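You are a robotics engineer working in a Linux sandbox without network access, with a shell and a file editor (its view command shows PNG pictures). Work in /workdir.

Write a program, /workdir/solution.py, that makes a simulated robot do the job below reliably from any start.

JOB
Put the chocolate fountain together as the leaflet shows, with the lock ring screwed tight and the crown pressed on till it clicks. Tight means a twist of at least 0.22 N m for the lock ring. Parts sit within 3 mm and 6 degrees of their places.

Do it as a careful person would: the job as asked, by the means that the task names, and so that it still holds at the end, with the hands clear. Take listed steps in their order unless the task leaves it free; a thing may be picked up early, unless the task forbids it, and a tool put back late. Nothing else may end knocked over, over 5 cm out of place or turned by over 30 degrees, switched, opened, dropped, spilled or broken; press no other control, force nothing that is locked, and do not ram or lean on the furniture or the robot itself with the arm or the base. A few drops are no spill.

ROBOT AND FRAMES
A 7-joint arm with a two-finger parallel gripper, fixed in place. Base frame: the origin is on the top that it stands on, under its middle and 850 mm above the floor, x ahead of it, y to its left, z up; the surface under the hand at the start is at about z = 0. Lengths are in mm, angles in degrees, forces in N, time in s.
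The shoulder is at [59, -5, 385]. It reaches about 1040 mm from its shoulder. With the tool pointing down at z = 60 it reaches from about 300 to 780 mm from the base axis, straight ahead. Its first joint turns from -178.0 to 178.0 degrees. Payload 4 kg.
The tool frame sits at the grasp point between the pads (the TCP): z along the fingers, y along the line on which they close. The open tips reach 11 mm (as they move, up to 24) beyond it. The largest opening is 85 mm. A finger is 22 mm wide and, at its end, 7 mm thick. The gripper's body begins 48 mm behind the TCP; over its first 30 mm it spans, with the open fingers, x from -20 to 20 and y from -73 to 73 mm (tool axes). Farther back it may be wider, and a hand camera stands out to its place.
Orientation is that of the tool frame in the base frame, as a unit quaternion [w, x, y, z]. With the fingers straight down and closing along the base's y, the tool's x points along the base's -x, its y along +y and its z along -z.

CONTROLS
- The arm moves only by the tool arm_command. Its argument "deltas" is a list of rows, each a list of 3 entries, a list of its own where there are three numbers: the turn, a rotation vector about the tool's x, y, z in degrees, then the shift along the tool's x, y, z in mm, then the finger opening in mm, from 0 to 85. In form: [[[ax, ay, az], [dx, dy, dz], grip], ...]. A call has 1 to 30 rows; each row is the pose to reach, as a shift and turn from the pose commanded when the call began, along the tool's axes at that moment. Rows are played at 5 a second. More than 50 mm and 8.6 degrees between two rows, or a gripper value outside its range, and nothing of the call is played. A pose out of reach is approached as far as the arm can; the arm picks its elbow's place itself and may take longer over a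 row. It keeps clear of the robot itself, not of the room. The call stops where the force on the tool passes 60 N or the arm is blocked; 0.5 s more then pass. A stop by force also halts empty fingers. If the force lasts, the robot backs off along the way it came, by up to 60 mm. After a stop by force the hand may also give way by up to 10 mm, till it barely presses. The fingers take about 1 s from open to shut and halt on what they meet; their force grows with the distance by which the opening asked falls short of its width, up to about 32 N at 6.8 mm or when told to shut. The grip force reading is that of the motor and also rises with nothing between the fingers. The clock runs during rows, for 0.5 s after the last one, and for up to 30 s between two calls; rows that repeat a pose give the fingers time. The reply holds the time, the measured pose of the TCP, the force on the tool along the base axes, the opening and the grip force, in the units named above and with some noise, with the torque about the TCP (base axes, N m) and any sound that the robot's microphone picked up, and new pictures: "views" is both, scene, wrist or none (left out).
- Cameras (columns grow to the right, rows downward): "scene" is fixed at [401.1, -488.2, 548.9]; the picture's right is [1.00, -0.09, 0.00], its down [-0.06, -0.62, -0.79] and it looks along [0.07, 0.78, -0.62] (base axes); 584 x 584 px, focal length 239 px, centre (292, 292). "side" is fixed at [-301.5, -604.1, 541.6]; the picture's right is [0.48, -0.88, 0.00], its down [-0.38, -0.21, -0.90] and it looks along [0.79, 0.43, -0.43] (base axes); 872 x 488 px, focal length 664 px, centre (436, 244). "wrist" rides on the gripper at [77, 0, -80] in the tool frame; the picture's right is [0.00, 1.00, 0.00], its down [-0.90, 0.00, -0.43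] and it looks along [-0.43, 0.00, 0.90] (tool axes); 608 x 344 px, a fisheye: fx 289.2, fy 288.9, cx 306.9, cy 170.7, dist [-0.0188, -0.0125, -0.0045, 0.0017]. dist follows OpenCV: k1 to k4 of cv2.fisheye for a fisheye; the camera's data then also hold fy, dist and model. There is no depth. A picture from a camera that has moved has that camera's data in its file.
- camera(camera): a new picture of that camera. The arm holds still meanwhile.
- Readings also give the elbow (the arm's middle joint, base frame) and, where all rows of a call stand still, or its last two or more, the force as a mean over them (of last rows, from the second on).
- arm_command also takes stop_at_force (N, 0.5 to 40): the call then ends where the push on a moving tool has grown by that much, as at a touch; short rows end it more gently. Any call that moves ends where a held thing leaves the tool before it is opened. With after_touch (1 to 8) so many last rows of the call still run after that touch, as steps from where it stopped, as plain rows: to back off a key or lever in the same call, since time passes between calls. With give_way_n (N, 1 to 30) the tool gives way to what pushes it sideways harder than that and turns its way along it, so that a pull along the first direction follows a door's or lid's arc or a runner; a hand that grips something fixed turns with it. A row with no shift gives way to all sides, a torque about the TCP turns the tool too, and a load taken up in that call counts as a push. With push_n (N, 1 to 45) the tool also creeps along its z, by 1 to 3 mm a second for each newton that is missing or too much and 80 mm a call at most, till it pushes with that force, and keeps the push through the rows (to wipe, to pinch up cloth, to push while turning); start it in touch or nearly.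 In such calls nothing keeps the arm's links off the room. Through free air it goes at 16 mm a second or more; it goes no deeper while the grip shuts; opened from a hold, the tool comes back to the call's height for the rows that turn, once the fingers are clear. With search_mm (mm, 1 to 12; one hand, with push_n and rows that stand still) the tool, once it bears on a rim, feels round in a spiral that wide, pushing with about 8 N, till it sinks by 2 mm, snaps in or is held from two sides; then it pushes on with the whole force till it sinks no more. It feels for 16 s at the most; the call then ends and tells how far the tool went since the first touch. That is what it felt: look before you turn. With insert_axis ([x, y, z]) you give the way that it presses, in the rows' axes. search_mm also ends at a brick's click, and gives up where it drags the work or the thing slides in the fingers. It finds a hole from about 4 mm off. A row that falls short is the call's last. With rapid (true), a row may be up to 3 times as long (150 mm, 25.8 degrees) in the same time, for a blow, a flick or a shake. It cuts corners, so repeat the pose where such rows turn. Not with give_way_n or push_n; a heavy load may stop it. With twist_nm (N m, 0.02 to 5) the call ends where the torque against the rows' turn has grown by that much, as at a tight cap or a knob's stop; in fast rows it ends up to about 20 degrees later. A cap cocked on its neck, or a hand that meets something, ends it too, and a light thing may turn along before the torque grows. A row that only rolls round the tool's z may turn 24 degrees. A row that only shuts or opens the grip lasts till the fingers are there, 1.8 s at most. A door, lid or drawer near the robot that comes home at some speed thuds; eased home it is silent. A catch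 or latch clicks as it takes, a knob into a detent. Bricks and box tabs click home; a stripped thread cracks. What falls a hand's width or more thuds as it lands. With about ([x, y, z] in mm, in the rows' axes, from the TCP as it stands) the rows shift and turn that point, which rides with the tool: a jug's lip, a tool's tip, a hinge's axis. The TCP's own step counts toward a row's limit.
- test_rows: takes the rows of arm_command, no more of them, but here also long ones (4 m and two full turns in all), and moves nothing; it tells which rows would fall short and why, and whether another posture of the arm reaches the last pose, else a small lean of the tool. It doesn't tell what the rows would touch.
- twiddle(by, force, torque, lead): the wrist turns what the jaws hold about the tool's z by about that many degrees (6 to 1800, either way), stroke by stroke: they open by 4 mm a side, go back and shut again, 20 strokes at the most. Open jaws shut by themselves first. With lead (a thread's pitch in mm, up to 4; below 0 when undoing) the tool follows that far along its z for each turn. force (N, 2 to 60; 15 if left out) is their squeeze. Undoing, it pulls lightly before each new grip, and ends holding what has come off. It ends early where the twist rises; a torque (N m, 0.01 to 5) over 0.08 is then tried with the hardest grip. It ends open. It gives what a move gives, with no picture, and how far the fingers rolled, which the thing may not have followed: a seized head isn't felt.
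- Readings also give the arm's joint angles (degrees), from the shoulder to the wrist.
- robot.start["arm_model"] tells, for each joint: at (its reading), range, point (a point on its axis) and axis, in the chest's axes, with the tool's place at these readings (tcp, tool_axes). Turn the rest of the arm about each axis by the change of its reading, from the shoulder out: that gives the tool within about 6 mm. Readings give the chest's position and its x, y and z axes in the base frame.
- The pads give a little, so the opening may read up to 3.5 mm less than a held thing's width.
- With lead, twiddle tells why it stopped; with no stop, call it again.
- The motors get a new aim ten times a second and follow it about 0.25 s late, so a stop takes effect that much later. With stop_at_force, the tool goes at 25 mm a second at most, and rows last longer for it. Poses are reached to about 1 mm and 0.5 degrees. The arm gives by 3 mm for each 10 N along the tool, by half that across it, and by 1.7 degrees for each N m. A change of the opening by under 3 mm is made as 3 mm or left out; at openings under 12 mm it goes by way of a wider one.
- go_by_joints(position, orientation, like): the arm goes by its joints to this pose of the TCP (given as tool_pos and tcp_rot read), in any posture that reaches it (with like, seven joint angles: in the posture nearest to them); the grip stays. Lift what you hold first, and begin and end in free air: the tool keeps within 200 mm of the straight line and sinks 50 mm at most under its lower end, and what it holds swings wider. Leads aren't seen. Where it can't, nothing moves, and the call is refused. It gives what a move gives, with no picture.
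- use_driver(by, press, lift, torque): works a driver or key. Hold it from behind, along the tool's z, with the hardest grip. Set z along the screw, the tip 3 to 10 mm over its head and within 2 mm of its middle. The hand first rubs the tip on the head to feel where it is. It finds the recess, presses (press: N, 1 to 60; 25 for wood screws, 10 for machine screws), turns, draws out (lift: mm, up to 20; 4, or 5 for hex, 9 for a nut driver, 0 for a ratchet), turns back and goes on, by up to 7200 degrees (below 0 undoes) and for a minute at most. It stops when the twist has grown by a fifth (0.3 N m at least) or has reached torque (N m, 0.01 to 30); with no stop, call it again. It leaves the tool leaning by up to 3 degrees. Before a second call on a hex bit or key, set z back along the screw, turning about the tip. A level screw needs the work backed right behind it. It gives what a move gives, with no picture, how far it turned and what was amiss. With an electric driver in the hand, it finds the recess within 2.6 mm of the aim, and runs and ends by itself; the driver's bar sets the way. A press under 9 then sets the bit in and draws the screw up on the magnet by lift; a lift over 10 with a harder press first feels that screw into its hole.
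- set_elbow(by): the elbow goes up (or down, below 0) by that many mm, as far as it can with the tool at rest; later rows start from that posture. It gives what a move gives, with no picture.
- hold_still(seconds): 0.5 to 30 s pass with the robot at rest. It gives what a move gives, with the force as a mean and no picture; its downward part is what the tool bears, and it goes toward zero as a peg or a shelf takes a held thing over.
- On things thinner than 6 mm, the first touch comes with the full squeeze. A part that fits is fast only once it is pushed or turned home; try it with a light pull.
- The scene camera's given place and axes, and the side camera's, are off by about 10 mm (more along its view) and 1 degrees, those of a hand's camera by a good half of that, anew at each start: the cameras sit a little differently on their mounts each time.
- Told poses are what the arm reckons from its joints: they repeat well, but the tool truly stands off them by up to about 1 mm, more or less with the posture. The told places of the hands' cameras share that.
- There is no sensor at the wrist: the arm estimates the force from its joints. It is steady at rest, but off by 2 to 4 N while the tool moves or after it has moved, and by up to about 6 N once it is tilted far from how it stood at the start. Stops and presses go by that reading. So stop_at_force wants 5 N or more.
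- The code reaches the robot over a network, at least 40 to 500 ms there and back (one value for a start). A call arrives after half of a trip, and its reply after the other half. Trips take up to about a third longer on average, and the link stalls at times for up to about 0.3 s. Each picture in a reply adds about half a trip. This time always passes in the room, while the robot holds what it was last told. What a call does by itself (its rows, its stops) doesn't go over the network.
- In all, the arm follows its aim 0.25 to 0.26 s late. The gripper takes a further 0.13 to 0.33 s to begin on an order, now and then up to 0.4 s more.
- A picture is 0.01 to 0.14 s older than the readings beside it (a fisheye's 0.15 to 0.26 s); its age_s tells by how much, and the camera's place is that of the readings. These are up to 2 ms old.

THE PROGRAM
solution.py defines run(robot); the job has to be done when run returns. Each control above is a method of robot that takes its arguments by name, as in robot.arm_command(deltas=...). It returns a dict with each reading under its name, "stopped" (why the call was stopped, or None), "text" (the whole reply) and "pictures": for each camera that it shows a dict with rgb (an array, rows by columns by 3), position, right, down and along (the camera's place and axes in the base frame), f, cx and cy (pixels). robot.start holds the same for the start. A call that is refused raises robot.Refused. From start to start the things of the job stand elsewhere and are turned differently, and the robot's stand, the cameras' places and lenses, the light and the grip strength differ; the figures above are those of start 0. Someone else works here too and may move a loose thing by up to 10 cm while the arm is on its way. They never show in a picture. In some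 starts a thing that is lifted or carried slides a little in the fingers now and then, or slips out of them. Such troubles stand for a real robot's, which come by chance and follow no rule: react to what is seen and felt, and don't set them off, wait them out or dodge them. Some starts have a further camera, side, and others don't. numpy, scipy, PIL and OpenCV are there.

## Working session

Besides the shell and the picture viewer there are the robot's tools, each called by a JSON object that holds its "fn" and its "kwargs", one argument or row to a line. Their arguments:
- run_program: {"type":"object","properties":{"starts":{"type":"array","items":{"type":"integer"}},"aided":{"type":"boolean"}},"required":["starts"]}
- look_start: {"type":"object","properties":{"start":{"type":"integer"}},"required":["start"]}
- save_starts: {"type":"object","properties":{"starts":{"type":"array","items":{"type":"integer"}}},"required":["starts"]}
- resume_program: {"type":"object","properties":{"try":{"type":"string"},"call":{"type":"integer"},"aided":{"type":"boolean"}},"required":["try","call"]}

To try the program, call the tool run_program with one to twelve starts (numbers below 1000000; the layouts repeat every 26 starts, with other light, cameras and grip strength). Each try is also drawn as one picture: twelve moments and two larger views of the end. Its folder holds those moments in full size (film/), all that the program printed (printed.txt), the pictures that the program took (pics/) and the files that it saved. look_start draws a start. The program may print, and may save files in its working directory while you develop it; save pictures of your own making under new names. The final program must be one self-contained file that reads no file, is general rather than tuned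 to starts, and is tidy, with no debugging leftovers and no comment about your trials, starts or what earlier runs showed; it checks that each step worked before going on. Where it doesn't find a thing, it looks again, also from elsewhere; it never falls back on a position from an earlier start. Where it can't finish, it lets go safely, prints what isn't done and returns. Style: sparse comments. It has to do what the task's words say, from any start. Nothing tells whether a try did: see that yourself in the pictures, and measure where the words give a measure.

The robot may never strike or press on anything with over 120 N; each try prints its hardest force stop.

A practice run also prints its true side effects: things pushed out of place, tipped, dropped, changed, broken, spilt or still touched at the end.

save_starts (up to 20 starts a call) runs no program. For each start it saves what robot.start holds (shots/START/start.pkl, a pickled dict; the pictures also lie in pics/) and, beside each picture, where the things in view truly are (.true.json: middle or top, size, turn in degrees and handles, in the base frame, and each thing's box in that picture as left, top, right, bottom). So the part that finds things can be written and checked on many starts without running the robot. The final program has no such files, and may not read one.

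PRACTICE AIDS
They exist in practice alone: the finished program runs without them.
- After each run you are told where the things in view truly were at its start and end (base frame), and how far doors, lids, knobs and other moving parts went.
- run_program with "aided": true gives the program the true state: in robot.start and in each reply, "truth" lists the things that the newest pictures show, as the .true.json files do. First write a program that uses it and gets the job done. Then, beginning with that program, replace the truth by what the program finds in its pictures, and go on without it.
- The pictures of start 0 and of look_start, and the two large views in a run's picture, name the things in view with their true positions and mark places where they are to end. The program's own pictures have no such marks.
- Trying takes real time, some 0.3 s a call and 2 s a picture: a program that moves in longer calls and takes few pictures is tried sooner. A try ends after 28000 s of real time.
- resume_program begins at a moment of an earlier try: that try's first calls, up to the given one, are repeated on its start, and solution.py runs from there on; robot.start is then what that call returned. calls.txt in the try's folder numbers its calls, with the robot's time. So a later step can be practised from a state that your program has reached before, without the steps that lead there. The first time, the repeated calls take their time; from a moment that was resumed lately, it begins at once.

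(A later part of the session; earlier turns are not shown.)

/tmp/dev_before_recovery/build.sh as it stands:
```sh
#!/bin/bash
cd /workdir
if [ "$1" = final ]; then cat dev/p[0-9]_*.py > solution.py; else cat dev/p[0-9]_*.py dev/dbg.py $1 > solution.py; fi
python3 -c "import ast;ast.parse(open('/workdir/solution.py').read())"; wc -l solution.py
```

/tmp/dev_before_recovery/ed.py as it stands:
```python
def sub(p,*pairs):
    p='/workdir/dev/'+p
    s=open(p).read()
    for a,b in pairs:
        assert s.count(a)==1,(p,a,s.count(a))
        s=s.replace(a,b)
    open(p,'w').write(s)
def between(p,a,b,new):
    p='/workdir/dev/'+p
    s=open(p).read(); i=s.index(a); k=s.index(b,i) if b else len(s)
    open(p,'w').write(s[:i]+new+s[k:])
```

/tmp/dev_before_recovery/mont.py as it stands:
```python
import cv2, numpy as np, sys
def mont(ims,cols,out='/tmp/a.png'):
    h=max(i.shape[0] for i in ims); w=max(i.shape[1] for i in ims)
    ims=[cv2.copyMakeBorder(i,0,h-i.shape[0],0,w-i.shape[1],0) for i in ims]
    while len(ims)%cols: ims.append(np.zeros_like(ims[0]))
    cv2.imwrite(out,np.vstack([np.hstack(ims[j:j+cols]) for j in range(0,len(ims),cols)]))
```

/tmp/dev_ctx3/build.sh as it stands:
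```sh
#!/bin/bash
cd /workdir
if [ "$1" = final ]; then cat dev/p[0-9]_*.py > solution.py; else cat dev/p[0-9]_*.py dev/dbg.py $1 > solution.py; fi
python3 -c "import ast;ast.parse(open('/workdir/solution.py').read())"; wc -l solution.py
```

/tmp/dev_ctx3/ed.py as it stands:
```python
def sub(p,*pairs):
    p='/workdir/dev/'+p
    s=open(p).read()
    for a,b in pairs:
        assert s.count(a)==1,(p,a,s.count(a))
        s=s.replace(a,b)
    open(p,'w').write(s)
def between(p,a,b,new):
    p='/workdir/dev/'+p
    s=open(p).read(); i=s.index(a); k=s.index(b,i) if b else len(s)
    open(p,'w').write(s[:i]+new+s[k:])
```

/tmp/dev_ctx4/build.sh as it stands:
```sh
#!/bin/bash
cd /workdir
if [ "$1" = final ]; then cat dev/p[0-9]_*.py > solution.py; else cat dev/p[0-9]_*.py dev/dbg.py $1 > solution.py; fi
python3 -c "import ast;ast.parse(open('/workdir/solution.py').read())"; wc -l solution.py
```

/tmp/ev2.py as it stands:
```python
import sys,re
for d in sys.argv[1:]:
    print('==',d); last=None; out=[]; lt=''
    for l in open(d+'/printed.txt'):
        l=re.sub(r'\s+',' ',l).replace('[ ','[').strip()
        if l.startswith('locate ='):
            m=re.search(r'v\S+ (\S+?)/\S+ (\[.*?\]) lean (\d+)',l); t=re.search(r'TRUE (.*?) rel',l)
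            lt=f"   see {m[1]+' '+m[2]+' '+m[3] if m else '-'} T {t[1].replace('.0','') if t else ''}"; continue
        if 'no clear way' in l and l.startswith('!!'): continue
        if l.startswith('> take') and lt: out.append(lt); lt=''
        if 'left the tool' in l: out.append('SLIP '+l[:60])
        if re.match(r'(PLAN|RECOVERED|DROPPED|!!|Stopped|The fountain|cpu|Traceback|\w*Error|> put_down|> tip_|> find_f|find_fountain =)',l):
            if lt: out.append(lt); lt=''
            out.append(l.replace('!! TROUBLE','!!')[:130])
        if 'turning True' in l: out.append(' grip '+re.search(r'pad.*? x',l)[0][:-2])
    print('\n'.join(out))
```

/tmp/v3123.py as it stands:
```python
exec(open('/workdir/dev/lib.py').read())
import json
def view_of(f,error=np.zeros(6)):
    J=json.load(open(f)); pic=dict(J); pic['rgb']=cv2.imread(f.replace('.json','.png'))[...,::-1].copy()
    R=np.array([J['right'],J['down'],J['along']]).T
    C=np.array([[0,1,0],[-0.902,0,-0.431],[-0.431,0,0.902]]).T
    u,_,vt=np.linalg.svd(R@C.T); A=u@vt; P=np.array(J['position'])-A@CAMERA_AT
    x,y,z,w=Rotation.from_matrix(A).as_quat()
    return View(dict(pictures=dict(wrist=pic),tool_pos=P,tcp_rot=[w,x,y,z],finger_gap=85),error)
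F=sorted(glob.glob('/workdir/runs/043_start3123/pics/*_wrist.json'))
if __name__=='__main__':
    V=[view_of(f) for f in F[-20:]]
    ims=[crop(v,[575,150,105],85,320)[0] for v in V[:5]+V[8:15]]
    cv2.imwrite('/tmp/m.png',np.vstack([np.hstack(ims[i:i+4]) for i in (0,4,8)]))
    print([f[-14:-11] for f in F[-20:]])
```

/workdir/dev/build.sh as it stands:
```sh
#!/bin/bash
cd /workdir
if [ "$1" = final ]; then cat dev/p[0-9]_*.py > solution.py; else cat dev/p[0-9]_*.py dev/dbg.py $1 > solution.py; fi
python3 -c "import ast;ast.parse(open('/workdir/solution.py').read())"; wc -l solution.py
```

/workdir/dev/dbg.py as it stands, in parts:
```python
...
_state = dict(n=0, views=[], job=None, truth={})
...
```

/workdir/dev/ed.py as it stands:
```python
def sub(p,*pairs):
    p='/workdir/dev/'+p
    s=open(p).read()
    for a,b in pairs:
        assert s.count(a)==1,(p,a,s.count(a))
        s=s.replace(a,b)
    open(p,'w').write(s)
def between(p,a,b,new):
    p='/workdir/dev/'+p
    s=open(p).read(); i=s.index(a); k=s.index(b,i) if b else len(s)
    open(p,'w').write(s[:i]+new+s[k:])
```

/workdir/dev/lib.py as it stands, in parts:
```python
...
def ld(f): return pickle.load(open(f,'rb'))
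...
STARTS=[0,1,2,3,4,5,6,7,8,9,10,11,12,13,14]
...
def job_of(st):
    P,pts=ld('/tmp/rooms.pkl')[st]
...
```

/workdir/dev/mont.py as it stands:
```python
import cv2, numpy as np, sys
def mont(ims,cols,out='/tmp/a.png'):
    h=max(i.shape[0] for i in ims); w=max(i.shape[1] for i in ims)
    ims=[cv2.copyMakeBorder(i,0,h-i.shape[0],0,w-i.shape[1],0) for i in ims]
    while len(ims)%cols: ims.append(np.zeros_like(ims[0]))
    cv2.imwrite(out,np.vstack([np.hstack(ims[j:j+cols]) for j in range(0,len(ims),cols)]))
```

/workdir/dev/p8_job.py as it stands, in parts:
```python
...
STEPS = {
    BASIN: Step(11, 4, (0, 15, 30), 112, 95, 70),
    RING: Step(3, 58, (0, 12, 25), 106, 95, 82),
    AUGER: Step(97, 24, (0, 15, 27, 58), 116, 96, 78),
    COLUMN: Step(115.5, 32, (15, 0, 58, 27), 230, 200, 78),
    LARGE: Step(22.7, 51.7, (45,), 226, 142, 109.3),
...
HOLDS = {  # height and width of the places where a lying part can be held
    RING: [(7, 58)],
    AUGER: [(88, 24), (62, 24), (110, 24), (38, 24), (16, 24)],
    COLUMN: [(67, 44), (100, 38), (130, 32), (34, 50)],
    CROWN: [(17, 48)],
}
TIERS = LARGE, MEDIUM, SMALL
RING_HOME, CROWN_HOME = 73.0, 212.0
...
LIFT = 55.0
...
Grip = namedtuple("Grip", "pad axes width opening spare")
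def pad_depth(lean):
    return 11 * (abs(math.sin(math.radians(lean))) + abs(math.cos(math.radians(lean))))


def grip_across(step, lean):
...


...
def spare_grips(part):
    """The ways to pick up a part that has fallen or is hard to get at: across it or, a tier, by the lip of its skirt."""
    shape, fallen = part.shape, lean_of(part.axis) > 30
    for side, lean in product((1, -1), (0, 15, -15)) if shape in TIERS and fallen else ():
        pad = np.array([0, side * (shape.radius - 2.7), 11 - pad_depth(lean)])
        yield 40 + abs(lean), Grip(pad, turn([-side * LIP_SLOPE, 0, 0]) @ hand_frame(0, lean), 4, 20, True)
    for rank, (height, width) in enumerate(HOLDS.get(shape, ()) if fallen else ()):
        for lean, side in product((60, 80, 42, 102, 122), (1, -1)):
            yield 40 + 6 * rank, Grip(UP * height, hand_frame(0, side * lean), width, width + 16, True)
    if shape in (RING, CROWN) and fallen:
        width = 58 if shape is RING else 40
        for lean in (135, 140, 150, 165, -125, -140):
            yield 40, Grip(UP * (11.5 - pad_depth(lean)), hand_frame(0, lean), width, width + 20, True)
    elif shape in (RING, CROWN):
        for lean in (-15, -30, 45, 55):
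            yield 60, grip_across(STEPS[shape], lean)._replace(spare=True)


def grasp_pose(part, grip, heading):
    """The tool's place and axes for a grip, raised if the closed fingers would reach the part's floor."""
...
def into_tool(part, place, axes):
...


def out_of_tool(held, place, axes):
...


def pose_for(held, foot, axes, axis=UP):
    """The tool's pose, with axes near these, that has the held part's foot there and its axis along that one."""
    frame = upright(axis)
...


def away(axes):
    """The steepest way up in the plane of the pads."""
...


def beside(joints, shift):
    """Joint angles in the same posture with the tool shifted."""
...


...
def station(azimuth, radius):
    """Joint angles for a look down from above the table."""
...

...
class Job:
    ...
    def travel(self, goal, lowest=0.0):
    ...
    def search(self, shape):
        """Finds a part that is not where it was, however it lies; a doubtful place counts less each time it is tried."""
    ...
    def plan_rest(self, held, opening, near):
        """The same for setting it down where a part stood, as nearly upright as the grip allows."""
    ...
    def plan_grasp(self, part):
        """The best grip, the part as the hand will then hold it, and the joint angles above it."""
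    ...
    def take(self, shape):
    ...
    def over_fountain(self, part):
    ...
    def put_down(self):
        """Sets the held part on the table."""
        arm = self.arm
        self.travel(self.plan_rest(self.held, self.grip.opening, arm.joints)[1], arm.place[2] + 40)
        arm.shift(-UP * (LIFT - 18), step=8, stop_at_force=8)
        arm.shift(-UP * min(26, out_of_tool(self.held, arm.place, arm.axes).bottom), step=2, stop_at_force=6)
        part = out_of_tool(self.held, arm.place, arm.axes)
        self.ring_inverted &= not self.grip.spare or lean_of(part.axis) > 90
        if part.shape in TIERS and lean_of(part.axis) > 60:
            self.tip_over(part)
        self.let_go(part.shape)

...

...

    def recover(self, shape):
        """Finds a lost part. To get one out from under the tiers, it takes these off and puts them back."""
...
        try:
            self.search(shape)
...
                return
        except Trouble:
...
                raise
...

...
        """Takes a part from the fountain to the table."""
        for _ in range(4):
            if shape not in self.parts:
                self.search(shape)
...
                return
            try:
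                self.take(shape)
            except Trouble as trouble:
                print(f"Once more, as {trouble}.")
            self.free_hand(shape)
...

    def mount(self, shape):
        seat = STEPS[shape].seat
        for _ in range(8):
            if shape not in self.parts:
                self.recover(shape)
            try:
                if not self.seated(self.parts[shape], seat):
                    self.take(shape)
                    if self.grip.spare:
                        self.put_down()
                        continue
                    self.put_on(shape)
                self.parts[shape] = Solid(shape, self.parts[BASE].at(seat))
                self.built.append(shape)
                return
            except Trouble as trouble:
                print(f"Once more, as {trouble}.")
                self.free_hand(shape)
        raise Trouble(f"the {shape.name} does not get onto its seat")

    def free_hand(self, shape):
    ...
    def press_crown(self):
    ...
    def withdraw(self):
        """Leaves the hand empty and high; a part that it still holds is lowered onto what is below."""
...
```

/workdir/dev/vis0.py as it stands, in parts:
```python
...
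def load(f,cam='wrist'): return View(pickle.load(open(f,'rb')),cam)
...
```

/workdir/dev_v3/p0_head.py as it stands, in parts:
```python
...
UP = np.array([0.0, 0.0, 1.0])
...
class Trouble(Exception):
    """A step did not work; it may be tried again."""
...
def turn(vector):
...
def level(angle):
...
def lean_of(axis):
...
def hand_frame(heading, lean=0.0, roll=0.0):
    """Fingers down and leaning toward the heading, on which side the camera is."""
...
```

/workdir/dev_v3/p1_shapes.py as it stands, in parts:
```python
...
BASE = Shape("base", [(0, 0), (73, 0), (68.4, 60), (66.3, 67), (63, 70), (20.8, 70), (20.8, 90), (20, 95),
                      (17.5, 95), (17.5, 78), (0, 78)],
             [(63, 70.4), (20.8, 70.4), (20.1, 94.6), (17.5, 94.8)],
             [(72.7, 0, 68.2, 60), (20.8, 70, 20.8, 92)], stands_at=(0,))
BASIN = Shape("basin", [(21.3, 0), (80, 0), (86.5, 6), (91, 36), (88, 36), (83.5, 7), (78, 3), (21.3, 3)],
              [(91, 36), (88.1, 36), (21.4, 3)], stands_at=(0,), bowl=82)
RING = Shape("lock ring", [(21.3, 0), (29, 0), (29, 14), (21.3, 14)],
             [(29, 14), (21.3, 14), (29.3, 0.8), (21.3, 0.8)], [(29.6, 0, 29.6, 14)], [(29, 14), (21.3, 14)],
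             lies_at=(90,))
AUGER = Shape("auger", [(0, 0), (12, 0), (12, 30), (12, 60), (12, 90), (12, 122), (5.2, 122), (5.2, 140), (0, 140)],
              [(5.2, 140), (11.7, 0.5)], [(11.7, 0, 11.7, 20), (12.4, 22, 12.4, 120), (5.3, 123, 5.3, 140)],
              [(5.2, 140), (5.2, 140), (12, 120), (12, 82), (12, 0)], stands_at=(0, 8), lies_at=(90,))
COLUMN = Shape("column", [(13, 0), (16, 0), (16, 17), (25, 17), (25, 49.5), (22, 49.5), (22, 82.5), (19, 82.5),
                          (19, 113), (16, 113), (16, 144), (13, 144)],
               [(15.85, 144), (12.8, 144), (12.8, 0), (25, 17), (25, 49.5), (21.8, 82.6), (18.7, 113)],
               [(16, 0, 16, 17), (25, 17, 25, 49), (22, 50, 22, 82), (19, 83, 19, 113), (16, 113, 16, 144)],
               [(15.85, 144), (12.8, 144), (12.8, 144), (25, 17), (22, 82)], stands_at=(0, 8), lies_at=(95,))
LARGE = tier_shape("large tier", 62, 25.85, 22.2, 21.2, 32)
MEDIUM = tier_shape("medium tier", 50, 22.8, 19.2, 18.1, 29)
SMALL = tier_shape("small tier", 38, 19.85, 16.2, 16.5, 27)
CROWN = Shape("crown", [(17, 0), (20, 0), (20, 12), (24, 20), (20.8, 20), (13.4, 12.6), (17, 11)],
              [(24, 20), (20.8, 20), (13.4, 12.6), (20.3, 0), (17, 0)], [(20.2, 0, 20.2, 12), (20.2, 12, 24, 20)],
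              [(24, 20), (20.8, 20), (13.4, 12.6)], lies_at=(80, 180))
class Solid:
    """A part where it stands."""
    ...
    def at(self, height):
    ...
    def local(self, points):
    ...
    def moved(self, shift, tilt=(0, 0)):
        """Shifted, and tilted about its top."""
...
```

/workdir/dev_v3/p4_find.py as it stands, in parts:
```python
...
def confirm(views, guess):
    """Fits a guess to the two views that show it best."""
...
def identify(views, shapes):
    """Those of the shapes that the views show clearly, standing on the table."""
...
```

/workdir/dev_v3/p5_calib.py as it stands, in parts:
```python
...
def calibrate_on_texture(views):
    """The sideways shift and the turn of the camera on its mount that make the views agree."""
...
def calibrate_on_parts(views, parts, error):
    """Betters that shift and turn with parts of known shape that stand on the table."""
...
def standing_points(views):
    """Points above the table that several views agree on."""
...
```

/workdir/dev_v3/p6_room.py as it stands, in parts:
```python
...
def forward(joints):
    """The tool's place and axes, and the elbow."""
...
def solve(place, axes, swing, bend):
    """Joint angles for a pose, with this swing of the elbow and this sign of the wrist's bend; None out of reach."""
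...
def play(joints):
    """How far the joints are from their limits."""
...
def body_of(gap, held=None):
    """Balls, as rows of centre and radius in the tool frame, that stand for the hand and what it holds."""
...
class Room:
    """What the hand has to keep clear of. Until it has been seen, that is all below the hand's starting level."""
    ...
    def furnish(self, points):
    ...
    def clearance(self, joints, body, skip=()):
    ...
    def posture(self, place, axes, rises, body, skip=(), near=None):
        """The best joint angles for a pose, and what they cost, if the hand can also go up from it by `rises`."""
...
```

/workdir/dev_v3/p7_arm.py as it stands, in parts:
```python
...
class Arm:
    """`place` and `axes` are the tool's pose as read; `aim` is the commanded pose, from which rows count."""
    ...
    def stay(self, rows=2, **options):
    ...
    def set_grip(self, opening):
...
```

View /tmp/m.png

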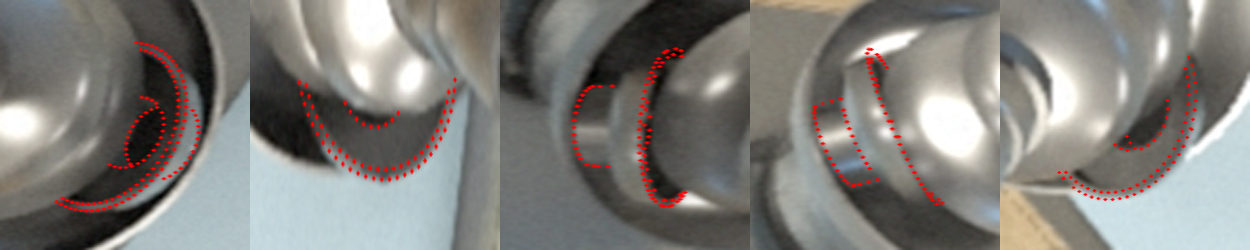

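```bash
cd /workdir; rm -rf /workdir/dev_v3; mkdir dev_v3; cp dev/p[0-9]_*.py dev_v3/; python3 - <<'E'
exec(open('/workdir/dev/ed.py').read())
sub('p8_job.py',("""    def mount(self, shape):
        seat = STEPS[shape].seat
        for _ in range(8):
            if shape not in self.parts:
                self.search(shape)
            try:
""","""    def under_tiers(self, part):
        x, y, z = self.parts[BASE].local(part.skin).T
        return ((np.hypot(x, y) < LARGE.radius) & (z > STEPS[BASIN].seat) & (z < STEPS[LARGE].seat - 5)).any()

    def recover(self, shape):
        \"\"\"Finds a lost part. To get one out from under the tiers, it takes these off and puts them back.\"\"\"
        tiers = [tier for tier in TIERS if tier in self.built]
        try:
            self.search(shape)
            if not tiers or not self.under_tiers(self.parts[shape]):
                return
        except Trouble:
            if not tiers or np.linalg.norm((self.last_seen - self.parts[BASE].foot)[:2]) > 2 * BASIN.radius:
                raise
        self.parts.pop(shape, None)
        for tier in reversed(tiers):
            self.built.remove(tier)
            self.set_aside(tier)
        self.last_seen = self.parts[BASIN].middle
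        self.set_aside(shape)
        for tier in tiers:
            self.mount(tier)

    def set_aside(self, shape):
        \"\"\"Takes a part from the fountain to the table.\"\"\"
        for _ in range(4):
            if shape not in self.parts:
                self.search(shape)
            if not self.over_fountain(self.parts[shape]):
                return
            try:
                self.take(shape)
            except Trouble as trouble:
                print(f"Once more, as {trouble}.")
            self.free_hand(shape)
        raise Trouble(f"the {shape.name} does not come off the fountain")

    def mount(self, shape):
        seat = STEPS[shape].seat
        for _ in range(8):
            if shape not in self.parts:
                self.recover(shape)
            try:
"""))
E
cat > /tmp/u.py <<'E'
exec(open('/workdir/dev/lib.py').read())
class A: pass
for st in STARTS:
    j=job_of(st); a=j.arm=A(); out=[]
    def put(q): a.joints=q; a.place,a.axes,_=forward(q)
    put(station(0,335)); a.gap=85; a.follow=lambda way: put(way[-1])
    for sh in list(STEPS)[:-1]: j.parts[sh]=Solid(sh,j.parts[BASE].at(STEPS[sh].seat)); j.built.append(sh)
    j.parts.pop(CROWN)
    for sh in TIERS[::-1]:
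        j.built.remove(sh); part=j.parts[sh]
        try:
            g,held,above=j.plan_grasp(part); j.travel(above,200); j.grip=g; j.held=held; a.gap=g.width
            P,X=pose_for(held,part.foot,forward(above)[1],part.axis)
            put(solve(P+UP*(STEPS[sh].over+20-part.bottom),X,above[2],np.sign(above[5])))
            j.travel(j.plan_rest(held,g.opening,a.joints)[1],a.place[2]+40)
            p=out_of_tool(held,a.place,a.axes); j.parts[sh]=p.moved(-UP*p.bottom); out.append(f'ok{180-lean_of(g.axes[:,2]):.0f}/{lean_of(p.axis):.0f}')
        except Trouble as e: out.append(str(e)); j.parts.pop(sh)
        j.held=None; a.gap=85
    print(st,out,flush=True)
E
OMP_NUM_THREADS=1 timeout 500 python3 /tmp/u.py
```

```text
0 ['ok45/0', 'ok45/0', 'ok45/0']
1 ['ok45/0', 'ok45/0', 'ok45/0']
2 ['ok45/0', 'ok45/0', 'ok45/0']
3 ['ok45/0', 'ok45/0', 'ok45/25']
4 ['ok45/0', 'ok45/0', 'ok45/0']
5 ['ok45/0', 'ok45/0', 'ok45/0']
6 ['ok45/0', 'ok45/0', 'ok45/0']
7 ['ok45/0', 'ok45/0', 'ok45/0']
8 ['ok45/0', 'ok45/0', 'ok45/0']
9 ['ok45/0', 'ok45/0', 'ok45/0']
10 ['ok45/0', 'ok45/0', 'ok45/0']
11 ['ok45/0', 'ok45/0', 'ok45/0']
12 ['ok45/0', 'ok45/0', 'ok45/0']
13 ['ok45/0', 'ok45/0', 'ok45/0']
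14 ['ok45/0', 'ok45/0', 'ok45/0']
```

```bash
cd /workdir; cat > /tmp/mk.py <<'E'
exec(open('/tmp/v3123.py').read().split("if __name__")[0])
S=[view_of(f) for f in F[1:12]]
err=calibrate_on_texture(S); found=identify(S,[BASE,*STEPS]); err=calibrate_on_parts(S,[p for s,p in found.items() if not s.tall],err)
pics={n:json.load(open(f'/workdir/runs/043_start3123/pics/000_{n}.json')) for n in ('scene','side') if os.path.exists(f'/workdir/runs/043_start3123/pics/000_{n}.json')}
room=Room(dict(pictures=pics)); room.parts.update({s:confirm(S,p).solid for s,p in found.items()}); room.furnish(standing_points(S))
L=lambda B:[(n.round(4).tolist(),o.round(1).tolist()) for n,o in B]
open('/workdir/dev/res3123.py','w').write(f'''

_follow0 = Arm.follow
_plan = {{CROWN: 62}}
def _follow(self, way):
    j = _state['job']
    if j.held and j.held.shape in _plan and len(way) > 1:
        sh = j.held.shape; value = _plan[sh]
        fine = np.vstack([np.linspace(a, b, 6, endpoint=False) for a, b in zip(way, way[1:])] + [way[-1:]])
        feet = np.array([out_of_tool(j.held, *forward(q)[:2]).foot for q in fine])
        hit = np.linalg.norm((feet - j.parts[BASE].foot)[:, :2], axis=1) < value
        if hit.any():
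            k = int(hit.argmax()); del _plan[sh]
            _follow0(self, fine[:k + 1]); self.set_grip(self.gap + 8); self.stay(5)
            print('DROPPED', sh.name, 'rel', feet[k] - j.parts[BASE].foot)
            raise Trouble('dropped on purpose')
    _follow0(self, way)
Arm.follow = _follow
_search1 = Job.search
def _search(self, shape):
    if len(_state['views']) > 260: raise RuntimeError('enough')
    return _search1(self, shape)
Job.search = _search
def _run0(robot):
    robot.start.setdefault('pictures', {{}})
    job = Job(robot); job.error = np.array({err.round(3).tolist()}); by = {{s.name: s for s in (BASE, *STEPS)}}
    job.room.blocks = [(np.array(n), np.array(o)) for n, o in {L(room.blocks)}]
    job.room.fixed = [(np.array(n), np.array(o)) for n, o in {L(room.fixed)}]
    homes = {{by[n]: np.array(f) for n, f in {dict((s.name,p.foot.round(1).tolist()) for s,p in room.parts.items())}.items()}}
    job.homes = {{s: homes[s] for s in STEPS if not s.tall}}
    base = job.parts[BASE] = Solid(BASE, [612.4, 157.3, 0]); job.parts[CROWN] = Solid(CROWN, homes[CROWN])
    for s in list(STEPS)[:6]: job.parts[s] = Solid(s, base.at(RING_HOME if s is RING else STEPS[s].seat)); job.built.append(s)
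    job.last_seen = np.array([555., 148, 280]); job.arm.grip = job.arm.gap
    try: job.mount(SMALL); print('RECOVERED small'); job.mount(CROWN); print('RECOVERED crown'); job.press_crown()
    except Trouble as t: print('Stopped', t)
    job.withdraw()
''')
print({s.name:p.foot for s,p in room.parts.items()})
E
python3 /tmp/mk.py; dev/build.sh dev/res3123.py
```

```text
{'base': array([612.36, 156.92,   0.95]), 'medium tier': array([298.95, 199.52,   1.56]), 'large tier': array([444.17, 203.17,   1.83]), 'basin': array([798.66, 177.17,   0.32]), 'crown': array([310.92,  83.09,   1.01]), 'lock ring': array([547.27,  20.21,   1.11]), 'small tier': array([423.6 , -14.38,   1.31]), 'column': array([666.77, -12.03,   7.05]), 'auger': array([949.56, 214.92,   8.31])}
1749 solution.py
```

{"fn": "resume_program", "kwargs": {
  "try": "043_start3123",
  "call": 323,
  "aided": true
}}

```text
start 3123: the program ran to its end; ended at 1595 s after 326 calls; force stops 0; side effects: none; picture: runs/044_start3123/film.png
truly, at the start (base frame, mm): fountain base middle [612.0, 160.0, 48.0], turned -178.0 degrees; fountain basin middle [799.0, 175.0, 18.0], turned -178.0 degrees; fountain auger middle [950.0, 213.0, 78.0], turned 180.0 degrees; fountain column middle [667.0, -14.0, 72.0], turned 140.0 degrees; large fountain tier middle [444.0, 202.0, 18.0], turned -105.0 degrees; medium fountain tier middle [299.0, 199.0, 17.0], turned 179.0 degrees; small fountain tier middle [423.0, -15.0, 15.0], turned -1.0 degrees; lock ring middle [547.0, 19.0, 7.0], turned 115.0 degrees; fountain crown middle [311.0, 83.0, 12.0], turned 57.0 degrees
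truly, at the end (base frame, mm): fountain base middle [613.0, 160.0, 48.0], turned -178.0 degrees; fountain basin middle [613.0, 156.0, 88.0], turned 158.0 degrees; fountain auger middle [613.0, 156.0, 148.0], turned -119.0 degrees; fountain column middle [613.0, 156.0, 150.0], turned 155.0 degrees; large fountain tier middle [803.0, 176.0, 16.0], turned -135.0 degrees; medium fountain tier middle [445.0, 201.0, 17.0], turned 112.0 degrees; small fountain tier middle [551.0, 147.0, 98.0], turned 126.0 degrees; lock ring middle [613.0, 156.0, 80.0], turned 126.0 degrees; fountain crown middle [311.0, 83.0, 12.0], turned 57.0 degrees; fountain leaflet middle [608.0, -169.0, 133.0], turned -180.0 degrees
```

```bash
cd /workdir; cp dev/final_v3.py.keep solution.py; python3 /tmp/ev2.py $(ls -d runs/*_start3123 | tail -1)
```

```text
== runs/044_start3123
   see 1.0 [633.4 -85.4 38.3] 89 T [551, 147, 98] tilt 129
!! the small tier cannot be found
> put_down
   see 12.6 [444.6 202.2 17.8] 0 T [445, 201, 17] tilt 0
> put_down
   see 6.8 [550.5 147.4 99.8] 129 T [551, 147, 98] tilt 129
!! the small tier cannot be reached
   see 7.2 [550.5 147.4 99.6] 129 T [551, 147, 98] tilt 129
!! the small tier cannot be found
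Stopped the small tier cannot be found
cpu 327 views 81
```

```bash
cd /workdir; cat > /tmp/u2.py <<'E'
exec(open('/workdir/dev/lib.py').read())
j=job_of(3)
base=j.parts[BASE]=Solid(BASE,[612.4,157.3,0])
for s in list(STEPS)[:4]: j.parts[s]=Solid(s,base.at(RING_HOME if s is RING else STEPS[s].seat)); j.built.append(s)
j.parts[LARGE]=Solid(LARGE,[803,176,0]); j.parts[MEDIUM]=Solid(MEDIUM,[445,201,2])
foot,axis,_,_=ld('/tmp/w.pkl'); part=j.parts[SMALL]=Solid(SMALL,foot,axis)
slope = math.degrees(math.atan2(part.axis[1], part.axis[0]))
for price,grip in spare_grips(part):
    body=body_of(grip.opening)
    for heading in range(0,360,15):
        place,axes=grasp_pose(part,grip,slope+heading)
        if axes[2,2]<-0.4 and abs(axes[2,1])<0.8:
            cost,q=j.room.posture(place,axes,(LIFT,2.5*LIFT),body,(SMALL,))
            if q is not None:
                held=into_tool(part,place,axes); above=beside(q,away(axes)*LIFT)
                print(price,heading,place,axes[:,2],round(cost),round(j.room.clearance(q,body,(SMALL,))),round(play(above)),j.plan_rest(held,grip.opening,q)[0])
print(j.homes.values())
E
python3 /tmp/u2.py
```

```text
dict_values([array([799.05, 174.77,   0.64]), array([546.54,  18.42,   0.96]), array([444.17, 202.24,   1.38]), array([298.83, 198.97,   1.25]), array([422.56, -15.56,   1.53]), array([310.64,  82.65,   1.28])])
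```

```bash
cd /workdir; cat >> /tmp/u2.py <<'E'
def parts_clear(q,body):
    place,axes,_=forward(q); C=body[:,:3]@axes.T+place; R=body[:,3]; out={}
    for p in j.parts.values():
        if p.shape is SMALL: continue
        posts=np.array(p.posts); d=np.linalg.norm(C[:,None,:2]-posts[:,:2],axis=-1)
        aside,above=np.maximum(posts[:,2]-d,d-posts[:,3]),C[:,2:]-posts[:,4]
        g=(np.hypot(aside.clip(0),above.clip(0))+np.maximum(aside,above).clip(None,0)).min(1)-R
        if g.min()<15: out[p.shape.name]=(round(g.min()),body[g.argmin()].round().tolist())
    return out
for price,grip in spare_grips(part):
    body=body_of(grip.opening)
    for heading in range(0,360,15):
        place,axes=grasp_pose(part,grip,slope+heading)
        if axes[2,2]<-0.4 and abs(axes[2,1])<0.8 and grip.pad[1]>0:
            qs=[q for q in (solve(place,axes,s,b) for s in (0,20,-20,40,-40,65,-65) for b in (1,-1)) if play(q)>0]
            print(price,heading,(place-base.foot).round(),axes[:,2].round(2),len(qs),parts_clear(qs[0],body) if qs else '')
E
python3 /tmp/u2.py | cut -c1-200
```

```text
dict_values([array([799.05, 174.77,   0.64]), array([546.54,  18.42,   0.96]), array([444.17, 202.24,   1.38]), array([298.83, 198.97,   1.25]), array([422.56, -15.56,   1.53]), array([310.64,  82.65,
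40 0 [-34. -43. 116.] [-0.8   0.14 -0.58] 0 
40 15 [-40. -43. 124.] [-0.75  0.14 -0.64] 0 
40 30 [-47. -41. 131.] [-0.7   0.12 -0.7 ] 0 
40 45 [-53. -36. 138.] [-0.65  0.08 -0.75] 7 {'basin': (11, [11.0, 10.0, 24.0, 0.0]), 'auger': (-9, [0.0, -46.0, -47.0, 0.0]), 'column': (-16, [0.0, -46.0, -47.0, 0.0])}
40 60 [-58. -28. 143.] [-0.61  0.02 -0.79] 11 {'auger': (-14, [0.0, 0.0, -112.0, 45.0]), 'column': (-26, [0.0, 0.0, -112.0, 45.0])}
40 75 [-63. -20. 146.] [-0.57 -0.04 -0.82] 13 {'auger': (-24, [0.0, 0.0, -112.0, 45.0]), 'column': (-30, [0.0, 0.0, -112.0, 45.0])}
40 90 [-66. -10. 147.] [-0.55 -0.12 -0.83] 13 {'auger': (-24, [0.0, 0.0, -112.0, 45.0]), 'column': (-28, [0.0, 0.0, -112.0, 45.0])}
40 105 [-67.   0. 146.] [-0.54 -0.2  -0.82] 13 {'auger': (-18, [0.0, 0.0, -112.0, 45.0]), 'column': (-28, [0.0, 0.0, -112.0, 45.0])}
40 120 [-67.  10. 143.] [-0.54 -0.28 -0.79] 9 {'basin': (14, [-11.0, -10.0, 24.0, 0.0]), 'auger': (-6, [0.0, 0.0, -112.0, 45.0]), 'column': (-18, [0.0, 0.0, -112.0, 45.0])}
40 135 [-65.  19. 138.] [-0.56 -0.35 -0.75] 0 
40 150 [-61.  26. 131.] [-0.59 -0.4  -0.7 ] 0 
40 165 [-56.  31. 124.] [-0.62 -0.44 -0.64] 0 
40 180 [-51.  34. 116.] [-0.67 -0.46 -0.58] 0 
40 195 [-44.  34. 107.] [-0.72 -0.46 -0.52] 0 
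40 210 [-38.  31. 102.] [-0.77 -0.44 -0.46] 0 
40 225 [-31.  26.  99.] [-0.82 -0.4  -0.41] 0 
40 315 [-20. -28.  99.] [-0.91  0.02 -0.41] 0 
40 330 [-23. -35. 102.] [-0.89  0.08 -0.46] 0 
40 345 [-28. -41. 107.] [-0.85  0.12 -0.52] 0 
55 0 [-34. -43. 119.] [-0.62  0.17 -0.77] 8 {'basin': (0, [-11.0, 18.0, 24.0, 0.0]), 'auger': (-7, [0.0, -58.0, -54.0, 0.0]), 'column': (-17, [20.0, -42.0, -23.0, 0.0])}
55 15 [-41. -42. 127.] [-0.56  0.1  -0.82] 11 {'basin': (2, [0.0, 18.0, 24.0, 0.0]), 'auger': (-8, [0.0, -46.0, -52.0, 0.0]), 'column': (-17, [20.0, -54.0, -30.0, 0.0])}
55 30 [-47. -39. 135.] [-0.52  0.02 -0.86] 12 {'basin': (6, [11.0, 18.0, 24.0, 0.0]), 'auger': (-8, [20.0, -54.0, -30.0, 0.0]), 'column': (-18, [20.0, -54.0, -30.0, 0.0])}
55 45 [-53. -33. 141.] [-0.48 -0.08 -0.87] 13 {'basin': (14, [11.0, 10.0, 24.0, 0.0]), 'auger': (-17, [0.0, 0.0, -112.0, 45.0]), 'column': (-27, [0.0, 0.0, -112.0, 45.0])}
55 60 [-58. -25. 145.] [-0.46 -0.18 -0.87] 13 {'auger': (-21, [0.0, 0.0, -112.0, 45.0]), 'column': (-25, [0.0, 0.0, -112.0, 45.0])}
55 75 [-62. -16. 147.] [-0.46 -0.28 -0.84] 13 {'auger': (-18, [0.0, 0.0, -112.0, 45.0]), 'column': (-25, [0.0, 0.0, -112.0, 45.0])}
55 90 [-65.  -6. 148.] [-0.48 -0.37 -0.8 ] 11 {'auger': (-10, [20.0, -46.0, -47.0, 0.0]), 'column': (-19, [0.0, 0.0, -112.0, 45.0])}
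55 105 [-65.   4. 146.] [-0.51 -0.45 -0.74] 7 {'auger': (-8, [20.0, -46.0, -47.0, 0.0]), 'column': (-15, [20.0, -46.0, -47.0, 0.0])}
55 120 [-65.  13. 142.] [-0.55 -0.5  -0.66] 0 
55 135 [-62.  22. 137.] [-0.61 -0.54 -0.58] 0 
55 150 [-58.  28. 130.] [-0.67 -0.54 -0.5 ] 0 
55 165 [-53.  33. 122.] [-0.74 -0.53 -0.42] 0 
55 315 [-19. -31. 102.] [-0.81  0.23 -0.54] 0 
55 330 [-23. -37. 104.] [-0.75  0.23 -0.62] 0 
55 345 [-28. -41. 111.] [-0.68  0.21 -0.7 ] 0 
55 15 [-36. -43. 122.] [-0.89  0.17 -0.42] 0 
55 30 [-43. -41. 130.] [-0.84  0.21 -0.5 ] 0 
55 45 [-49. -37. 137.] [-0.78  0.23 -0.58] 0 
55 60 [-55. -31. 142.] [-0.71  0.23 -0.66] 0 
55 75 [-60. -22. 146.] [-0.65  0.19 -0.74] 11 {'auger': (-9, [-20.0, -37.0, -52.0, 0.0]), 'column': (-16, [0.0, -54.0, -30.0, 0.0])}
55 90 [-63. -13. 148.] [-0.59  0.14 -0.8 ] 11 {'auger': (-15, [0.0, 0.0, -112.0, 45.0]), 'column': (-26, [0.0, 0.0, -112.0, 45.0])}
55 105 [-65.  -3. 147.] [-0.54  0.06 -0.84] 13 {'auger': (-21, [0.0, 0.0, -112.0, 45.0]), 'column': (-25, [0.0, 0.0, -112.0, 45.0])}
55 120 [-65.   7. 145.] [-0.5  -0.03 -0.87] 13 {'auger': (-19, [0.0, 0.0, -112.0, 45.0]), 'column': (-25, [0.0, 0.0, -112.0, 45.0])}
55 135 [-64.  16. 141.] [-0.47 -0.13 -0.87] 13 {'basin': (13, [-11.0, 10.0, 24.0, 0.0]), 'auger': (-10, [0.0, 0.0, -112.0, 45.0]), 'column': (-21, [0.0, 0.0, -112.0, 45.0])}
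55 150 [-61.  24. 135.] [-0.46 -0.23 -0.86] 12 {'basin': (5, [-11.0, 10.0, 24.0, 0.0]), 'auger': (-6, [0.0, -58.0, -54.0, 0.0]), 'column': (-14, [-20.0, -54.0, -30.0, 0.0])}
55 165 [-56.  30. 127.] [-0.47 -0.33 -0.82] 9 {'basin': (0, [-11.0, 18.0, 24.0, 0.0]), 'auger': (-9, [0.0, -58.0, -54.0, 0.0]), 'column': (-16, [0.0, -58.0, -54.0, 0.0])}
55 180 [-51.  33. 119.] [-0.49 -0.41 -0.77] 0 
55 195 [-45.  34. 111.] [-0.53 -0.48 -0.7 ] 0 
55 210 [-38.  33. 104.] [-0.58 -0.52 -0.62] 0 
55 225 [-32.  28. 102.] [-0.64 -0.54 -0.54] 0 
```

```bash
cd /workdir; python3 - <<'E'
exec(open('/workdir/dev/ed.py').read())
sub('p8_job.py',("""    CROWN: [(17, 48)],
""","""    SMALL: [(2, 76)],
    CROWN: [(17, 48)],
"""),("""    for rank, (height, width) in enumerate(HOLDS.get(shape, ()) if fallen else ()):
        for lean, side in product((60, 80, 42, 102, 122), (1, -1)):
            yield 40 + 6 * rank, Grip(UP * height, hand_frame(0, side * lean), width, width + 16, True)
""","""    on_its_side = fallen and not (shape in TIERS and lean_of(part.axis) > 160)
    for rank, (height, width) in enumerate(HOLDS.get(shape, ()) if on_its_side else ()):
        for lean, side in product((60, 80, 42, 102, 122), (1, -1)):
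            yield 40 + 6 * rank, Grip(UP * height, hand_frame(0, side * lean), width, min(85, width + 16), True)
"""),("""        if part.shape in TIERS and lean_of(part.axis) > 60:
""","""        if part.shape in TIERS and lean_of(part.axis) > 60 and self.grip.width < 10:
"""))
E
python3 - <<'E'
exec(open('/tmp/u2.py').read().split("slope =")[0])
R=np.random.default_rng(0)
def show(part):
    j.parts[part.shape]=part
    try:
        g,held,above=j.plan_grasp(part); P,X=pose_for(held,part.foot,forward(above)[1],part.axis); q=solve(P,X,above[2],np.sign(above[5]))
        c,r=j.plan_rest(held,g.opening,q); return f"w{g.width:.0f} z{X[:,2].round(1)} clr {j.room.clearance(q,body_of(g.opening),(part.shape,)):.0f} rest {lean_of(forward(r)[1]@held.axis):.0f}"
    except Trouble as e: return str(e)
for a in range(0,360,45):
    T=turn(UP*a); print(a,show(Solid(SMALL,base.foot+T@(foot-base.foot),T@axis)))
j.parts.pop(SMALL)
for lean,z in ((0,73),(180,93),(80,97)):
    print('crown',lean,[show(Solid(CROWN,base.foot+level(a)*57+UP*z,turn(level(a+90)*lean)@UP+1e-6))[:44] for a in range(0,360,60)])
E
```

```text
0 the small tier cannot be reached
45 the small tier cannot be reached
90 the small tier cannot be reached
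135 the small tier cannot be reached
180 the small tier cannot be reached
225 the small tier cannot be reached
270 the small tier cannot be reached
315 the small tier cannot be reached
crown 0 ['the crown cannot be reached', 'the crown cannot be reached', 'the crown cannot be reached', 'the crown cannot be reached', 'the crown cannot be reached', 'the crown cannot be reached']
crown 180 ['the crown cannot be reached', 'the crown cannot be reached', 'the crown cannot be reached', 'the crown cannot be reached', 'the crown cannot be reached', 'the crown cannot be reached']
crown 80 ['the crown cannot be reached', 'the crown cannot be reached', 'the crown cannot be reached', 'the crown cannot be reached', 'the crown cannot be reached', 'the crown cannot be reached']
```

```bash
cd /workdir; cp dev_v3/p8_job.py dev/p8_job.py; python3 - <<'E'
exec(open('/workdir/dev/ed.py').read())
sub('p8_job.py',("""        for lean in (135, 140, 150, 165, -125, -140):
            yield 40, Grip(UP * (11.5 - pad_depth(lean)), hand_frame(0, lean), width, width + 20, True)
    elif shape in (RING, CROWN):
        for lean in (-15, -30, 45, 55):
            yield 60, grip_across(STEPS[shape], lean)._replace(spare=True)
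""","""        for lean in (135, 140, 150, 165, -125, -140):
            yield 40, Grip(UP * (11.5 - pad_depth(lean)), hand_frame(0, lean), width, width + 20, True)
    elif shape in (RING, CROWN):
        for lean in (0, 12, -15, -30, 45, 55):
            yield 60, grip_across(STEPS[shape], lean)._replace(opening=STEPS[shape].width + 12, spare=True)
"""))
E
cat > /tmp/u3.py <<'E'
exec(open('/workdir/dev/lib.py').read())
from multiprocessing import Pool
foot,axis,b0,_=ld('/tmp/w.pkl')
def one(arg):
  st,n=arg; j=job_of(st); base=j.parts[BASE]; out=[]
  for s in list(STEPS)[:n]: j.parts[s]=Solid(s,base.at(RING_HOME if s is RING else STEPS[s].seat)); j.built.append(s)
  H=j.homes
  j.parts[LARGE]=Solid(LARGE,H[BASIN]+[40,0,0]); j.parts[MEDIUM]=Solid(MEDIUM,H[MEDIUM])
  if n<4: j.parts[COLUMN]=Solid(COLUMN,H[RING]); 
  if n<3: j.parts[AUGER]=Solid(AUGER,H[SMALL])
  def show(part):
    j.parts[part.shape]=part
    try:
        g,held,above=j.plan_grasp(part); P,X=pose_for(held,part.foot,forward(above)[1],part.axis); q=solve(P,X,above[2],np.sign(above[5]))
        return f"w{g.width:.0f}/{lean_of(forward(j.plan_rest(held,g.opening,q)[1])[1]@held.axis):.0f}" if g.spare else 'direct'
    except Trouble as e: return '-'
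  out.append(['small']+[show(Solid(SMALL,base.foot+turn(UP*a)@(foot-b0),turn(UP*a)@axis)) for a in range(0,360,60)])
  j.parts.pop(SMALL)
  for lean,z,r in ((0,73,57),(180,93,57),(80,97,47)):
    out.append([f'crown{lean}']+[show(Solid(CROWN,base.foot+level(a)*r+UP*z,turn(level(a+90)*lean)@UP+1e-6)) for a in range(0,360,60)])
  return st,n,' | '.join(' '.join(o) for o in out)
with Pool(2) as p:
  for r in p.imap(one,[(s,n) for s in (3,0) for n in (4,3,2)]): print(*r,flush=True)
E
OMP_NUM_THREADS=1 timeout 570 python3 /tmp/u3.py
```

```text
3 4 small - - - - - - | crown0 - - - - - - | crown180 - - - - - - | crown80 - - - - - -
3 3 small - - - - - - | crown0 - - - - - - | crown180 - - - - - - | crown80 - - - - - -
3 2 small - - - - - - | crown0 w48/0 w48/0 w48/0 w48/0 w48/0 w48/0 | crown180 w40/68 w40/68 w40/68 w40/180 w40/180 w40/68 | crown80 - - - - - -
0 4 small - - - - - - | crown0 - - - - - - | crown180 - - - - - - | crown80 - - - - - -
0 3 small - - - - - - | crown0 - - - - - - | crown180 - - - - - - | crown80 - - - - - -
0 2 small - - - - - - | crown0 w48/0 w48/0 w48/0 w48/0 w48/0 w48/0 | crown180 w40/68 w40/68 w40/68 w40/68 w40/68 w40/68 | crown80 - - - - - -
```

```bash
cd /workdir; cp dev_v3/p[0-9]_*.py dev/; dev/build.sh final; cmp solution.py runs/043_start3129/solution.py && echo "identical to the tested version"; python3 - <<'E'
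import ast,re,collections
s=open('/workdir/solution.py').read(); t=ast.parse(s)
words=collections.Counter(re.findall(r'[A-Za-z_]\w*',s))
defs=[n.name for n in ast.walk(t) if isinstance(n,(ast.FunctionDef,ast.ClassDef))]+[x.id for n in t.body if isinstance(n,ast.Assign) for g in n.targets for x in ast.walk(g) if isinstance(x,ast.Name)]+[(a.asname or a.name) for n in t.body if isinstance(n,(ast.Import,ast.ImportFrom)) for a in n.names]
print('unused:',[d for d in defs if words[d]<2 and d!='run'])
print('file/truth use:',re.findall(r'open\(|pickle|truth|imread|imwrite',s))
E
grep -n "print(" solution.py; grep -c "" solution.py; for d in runs/043_start*; do echo "$d: $(tr '\n' ' ' < $d/printed.txt 2>/dev/null | cut -c1-110)"; done
```

```text
1550 solution.py
identical to the tested version
unused: []
file/truth use: []
1463:                print(f"Once more, as {trouble}.")
1547:        print("The fountain is put together.")
1549:        print(f"Stopped, as {trouble}. Not done: {', '.join(name for name, _ in steps)}.")
1550
runs/043_start3120: The fountain is put together. 
runs/043_start3122: The fountain is put together. 
runs/043_start3123: Once more, as the arm was stopped (the held thing left the tool; the commanded pose is now the measured one). 
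runs/043_start3127: Once more, as the large tier is not in the hand. The fountain is put together. 
runs/043_start3129: The fountain is put together. 
runs/043_start3132: The fountain is put together. 
runs/043_start3133: Once more, as the small tier is not where it was. The fountain is put together. 
runs/043_start3140: The fountain is put together. 
runs/043_start3141: The fountain is put together. 
runs/043_start3143: The fountain is put together. 
runs/043_start3144: Once more, as the medium tier is not in the hand. The fountain is put together. 
```

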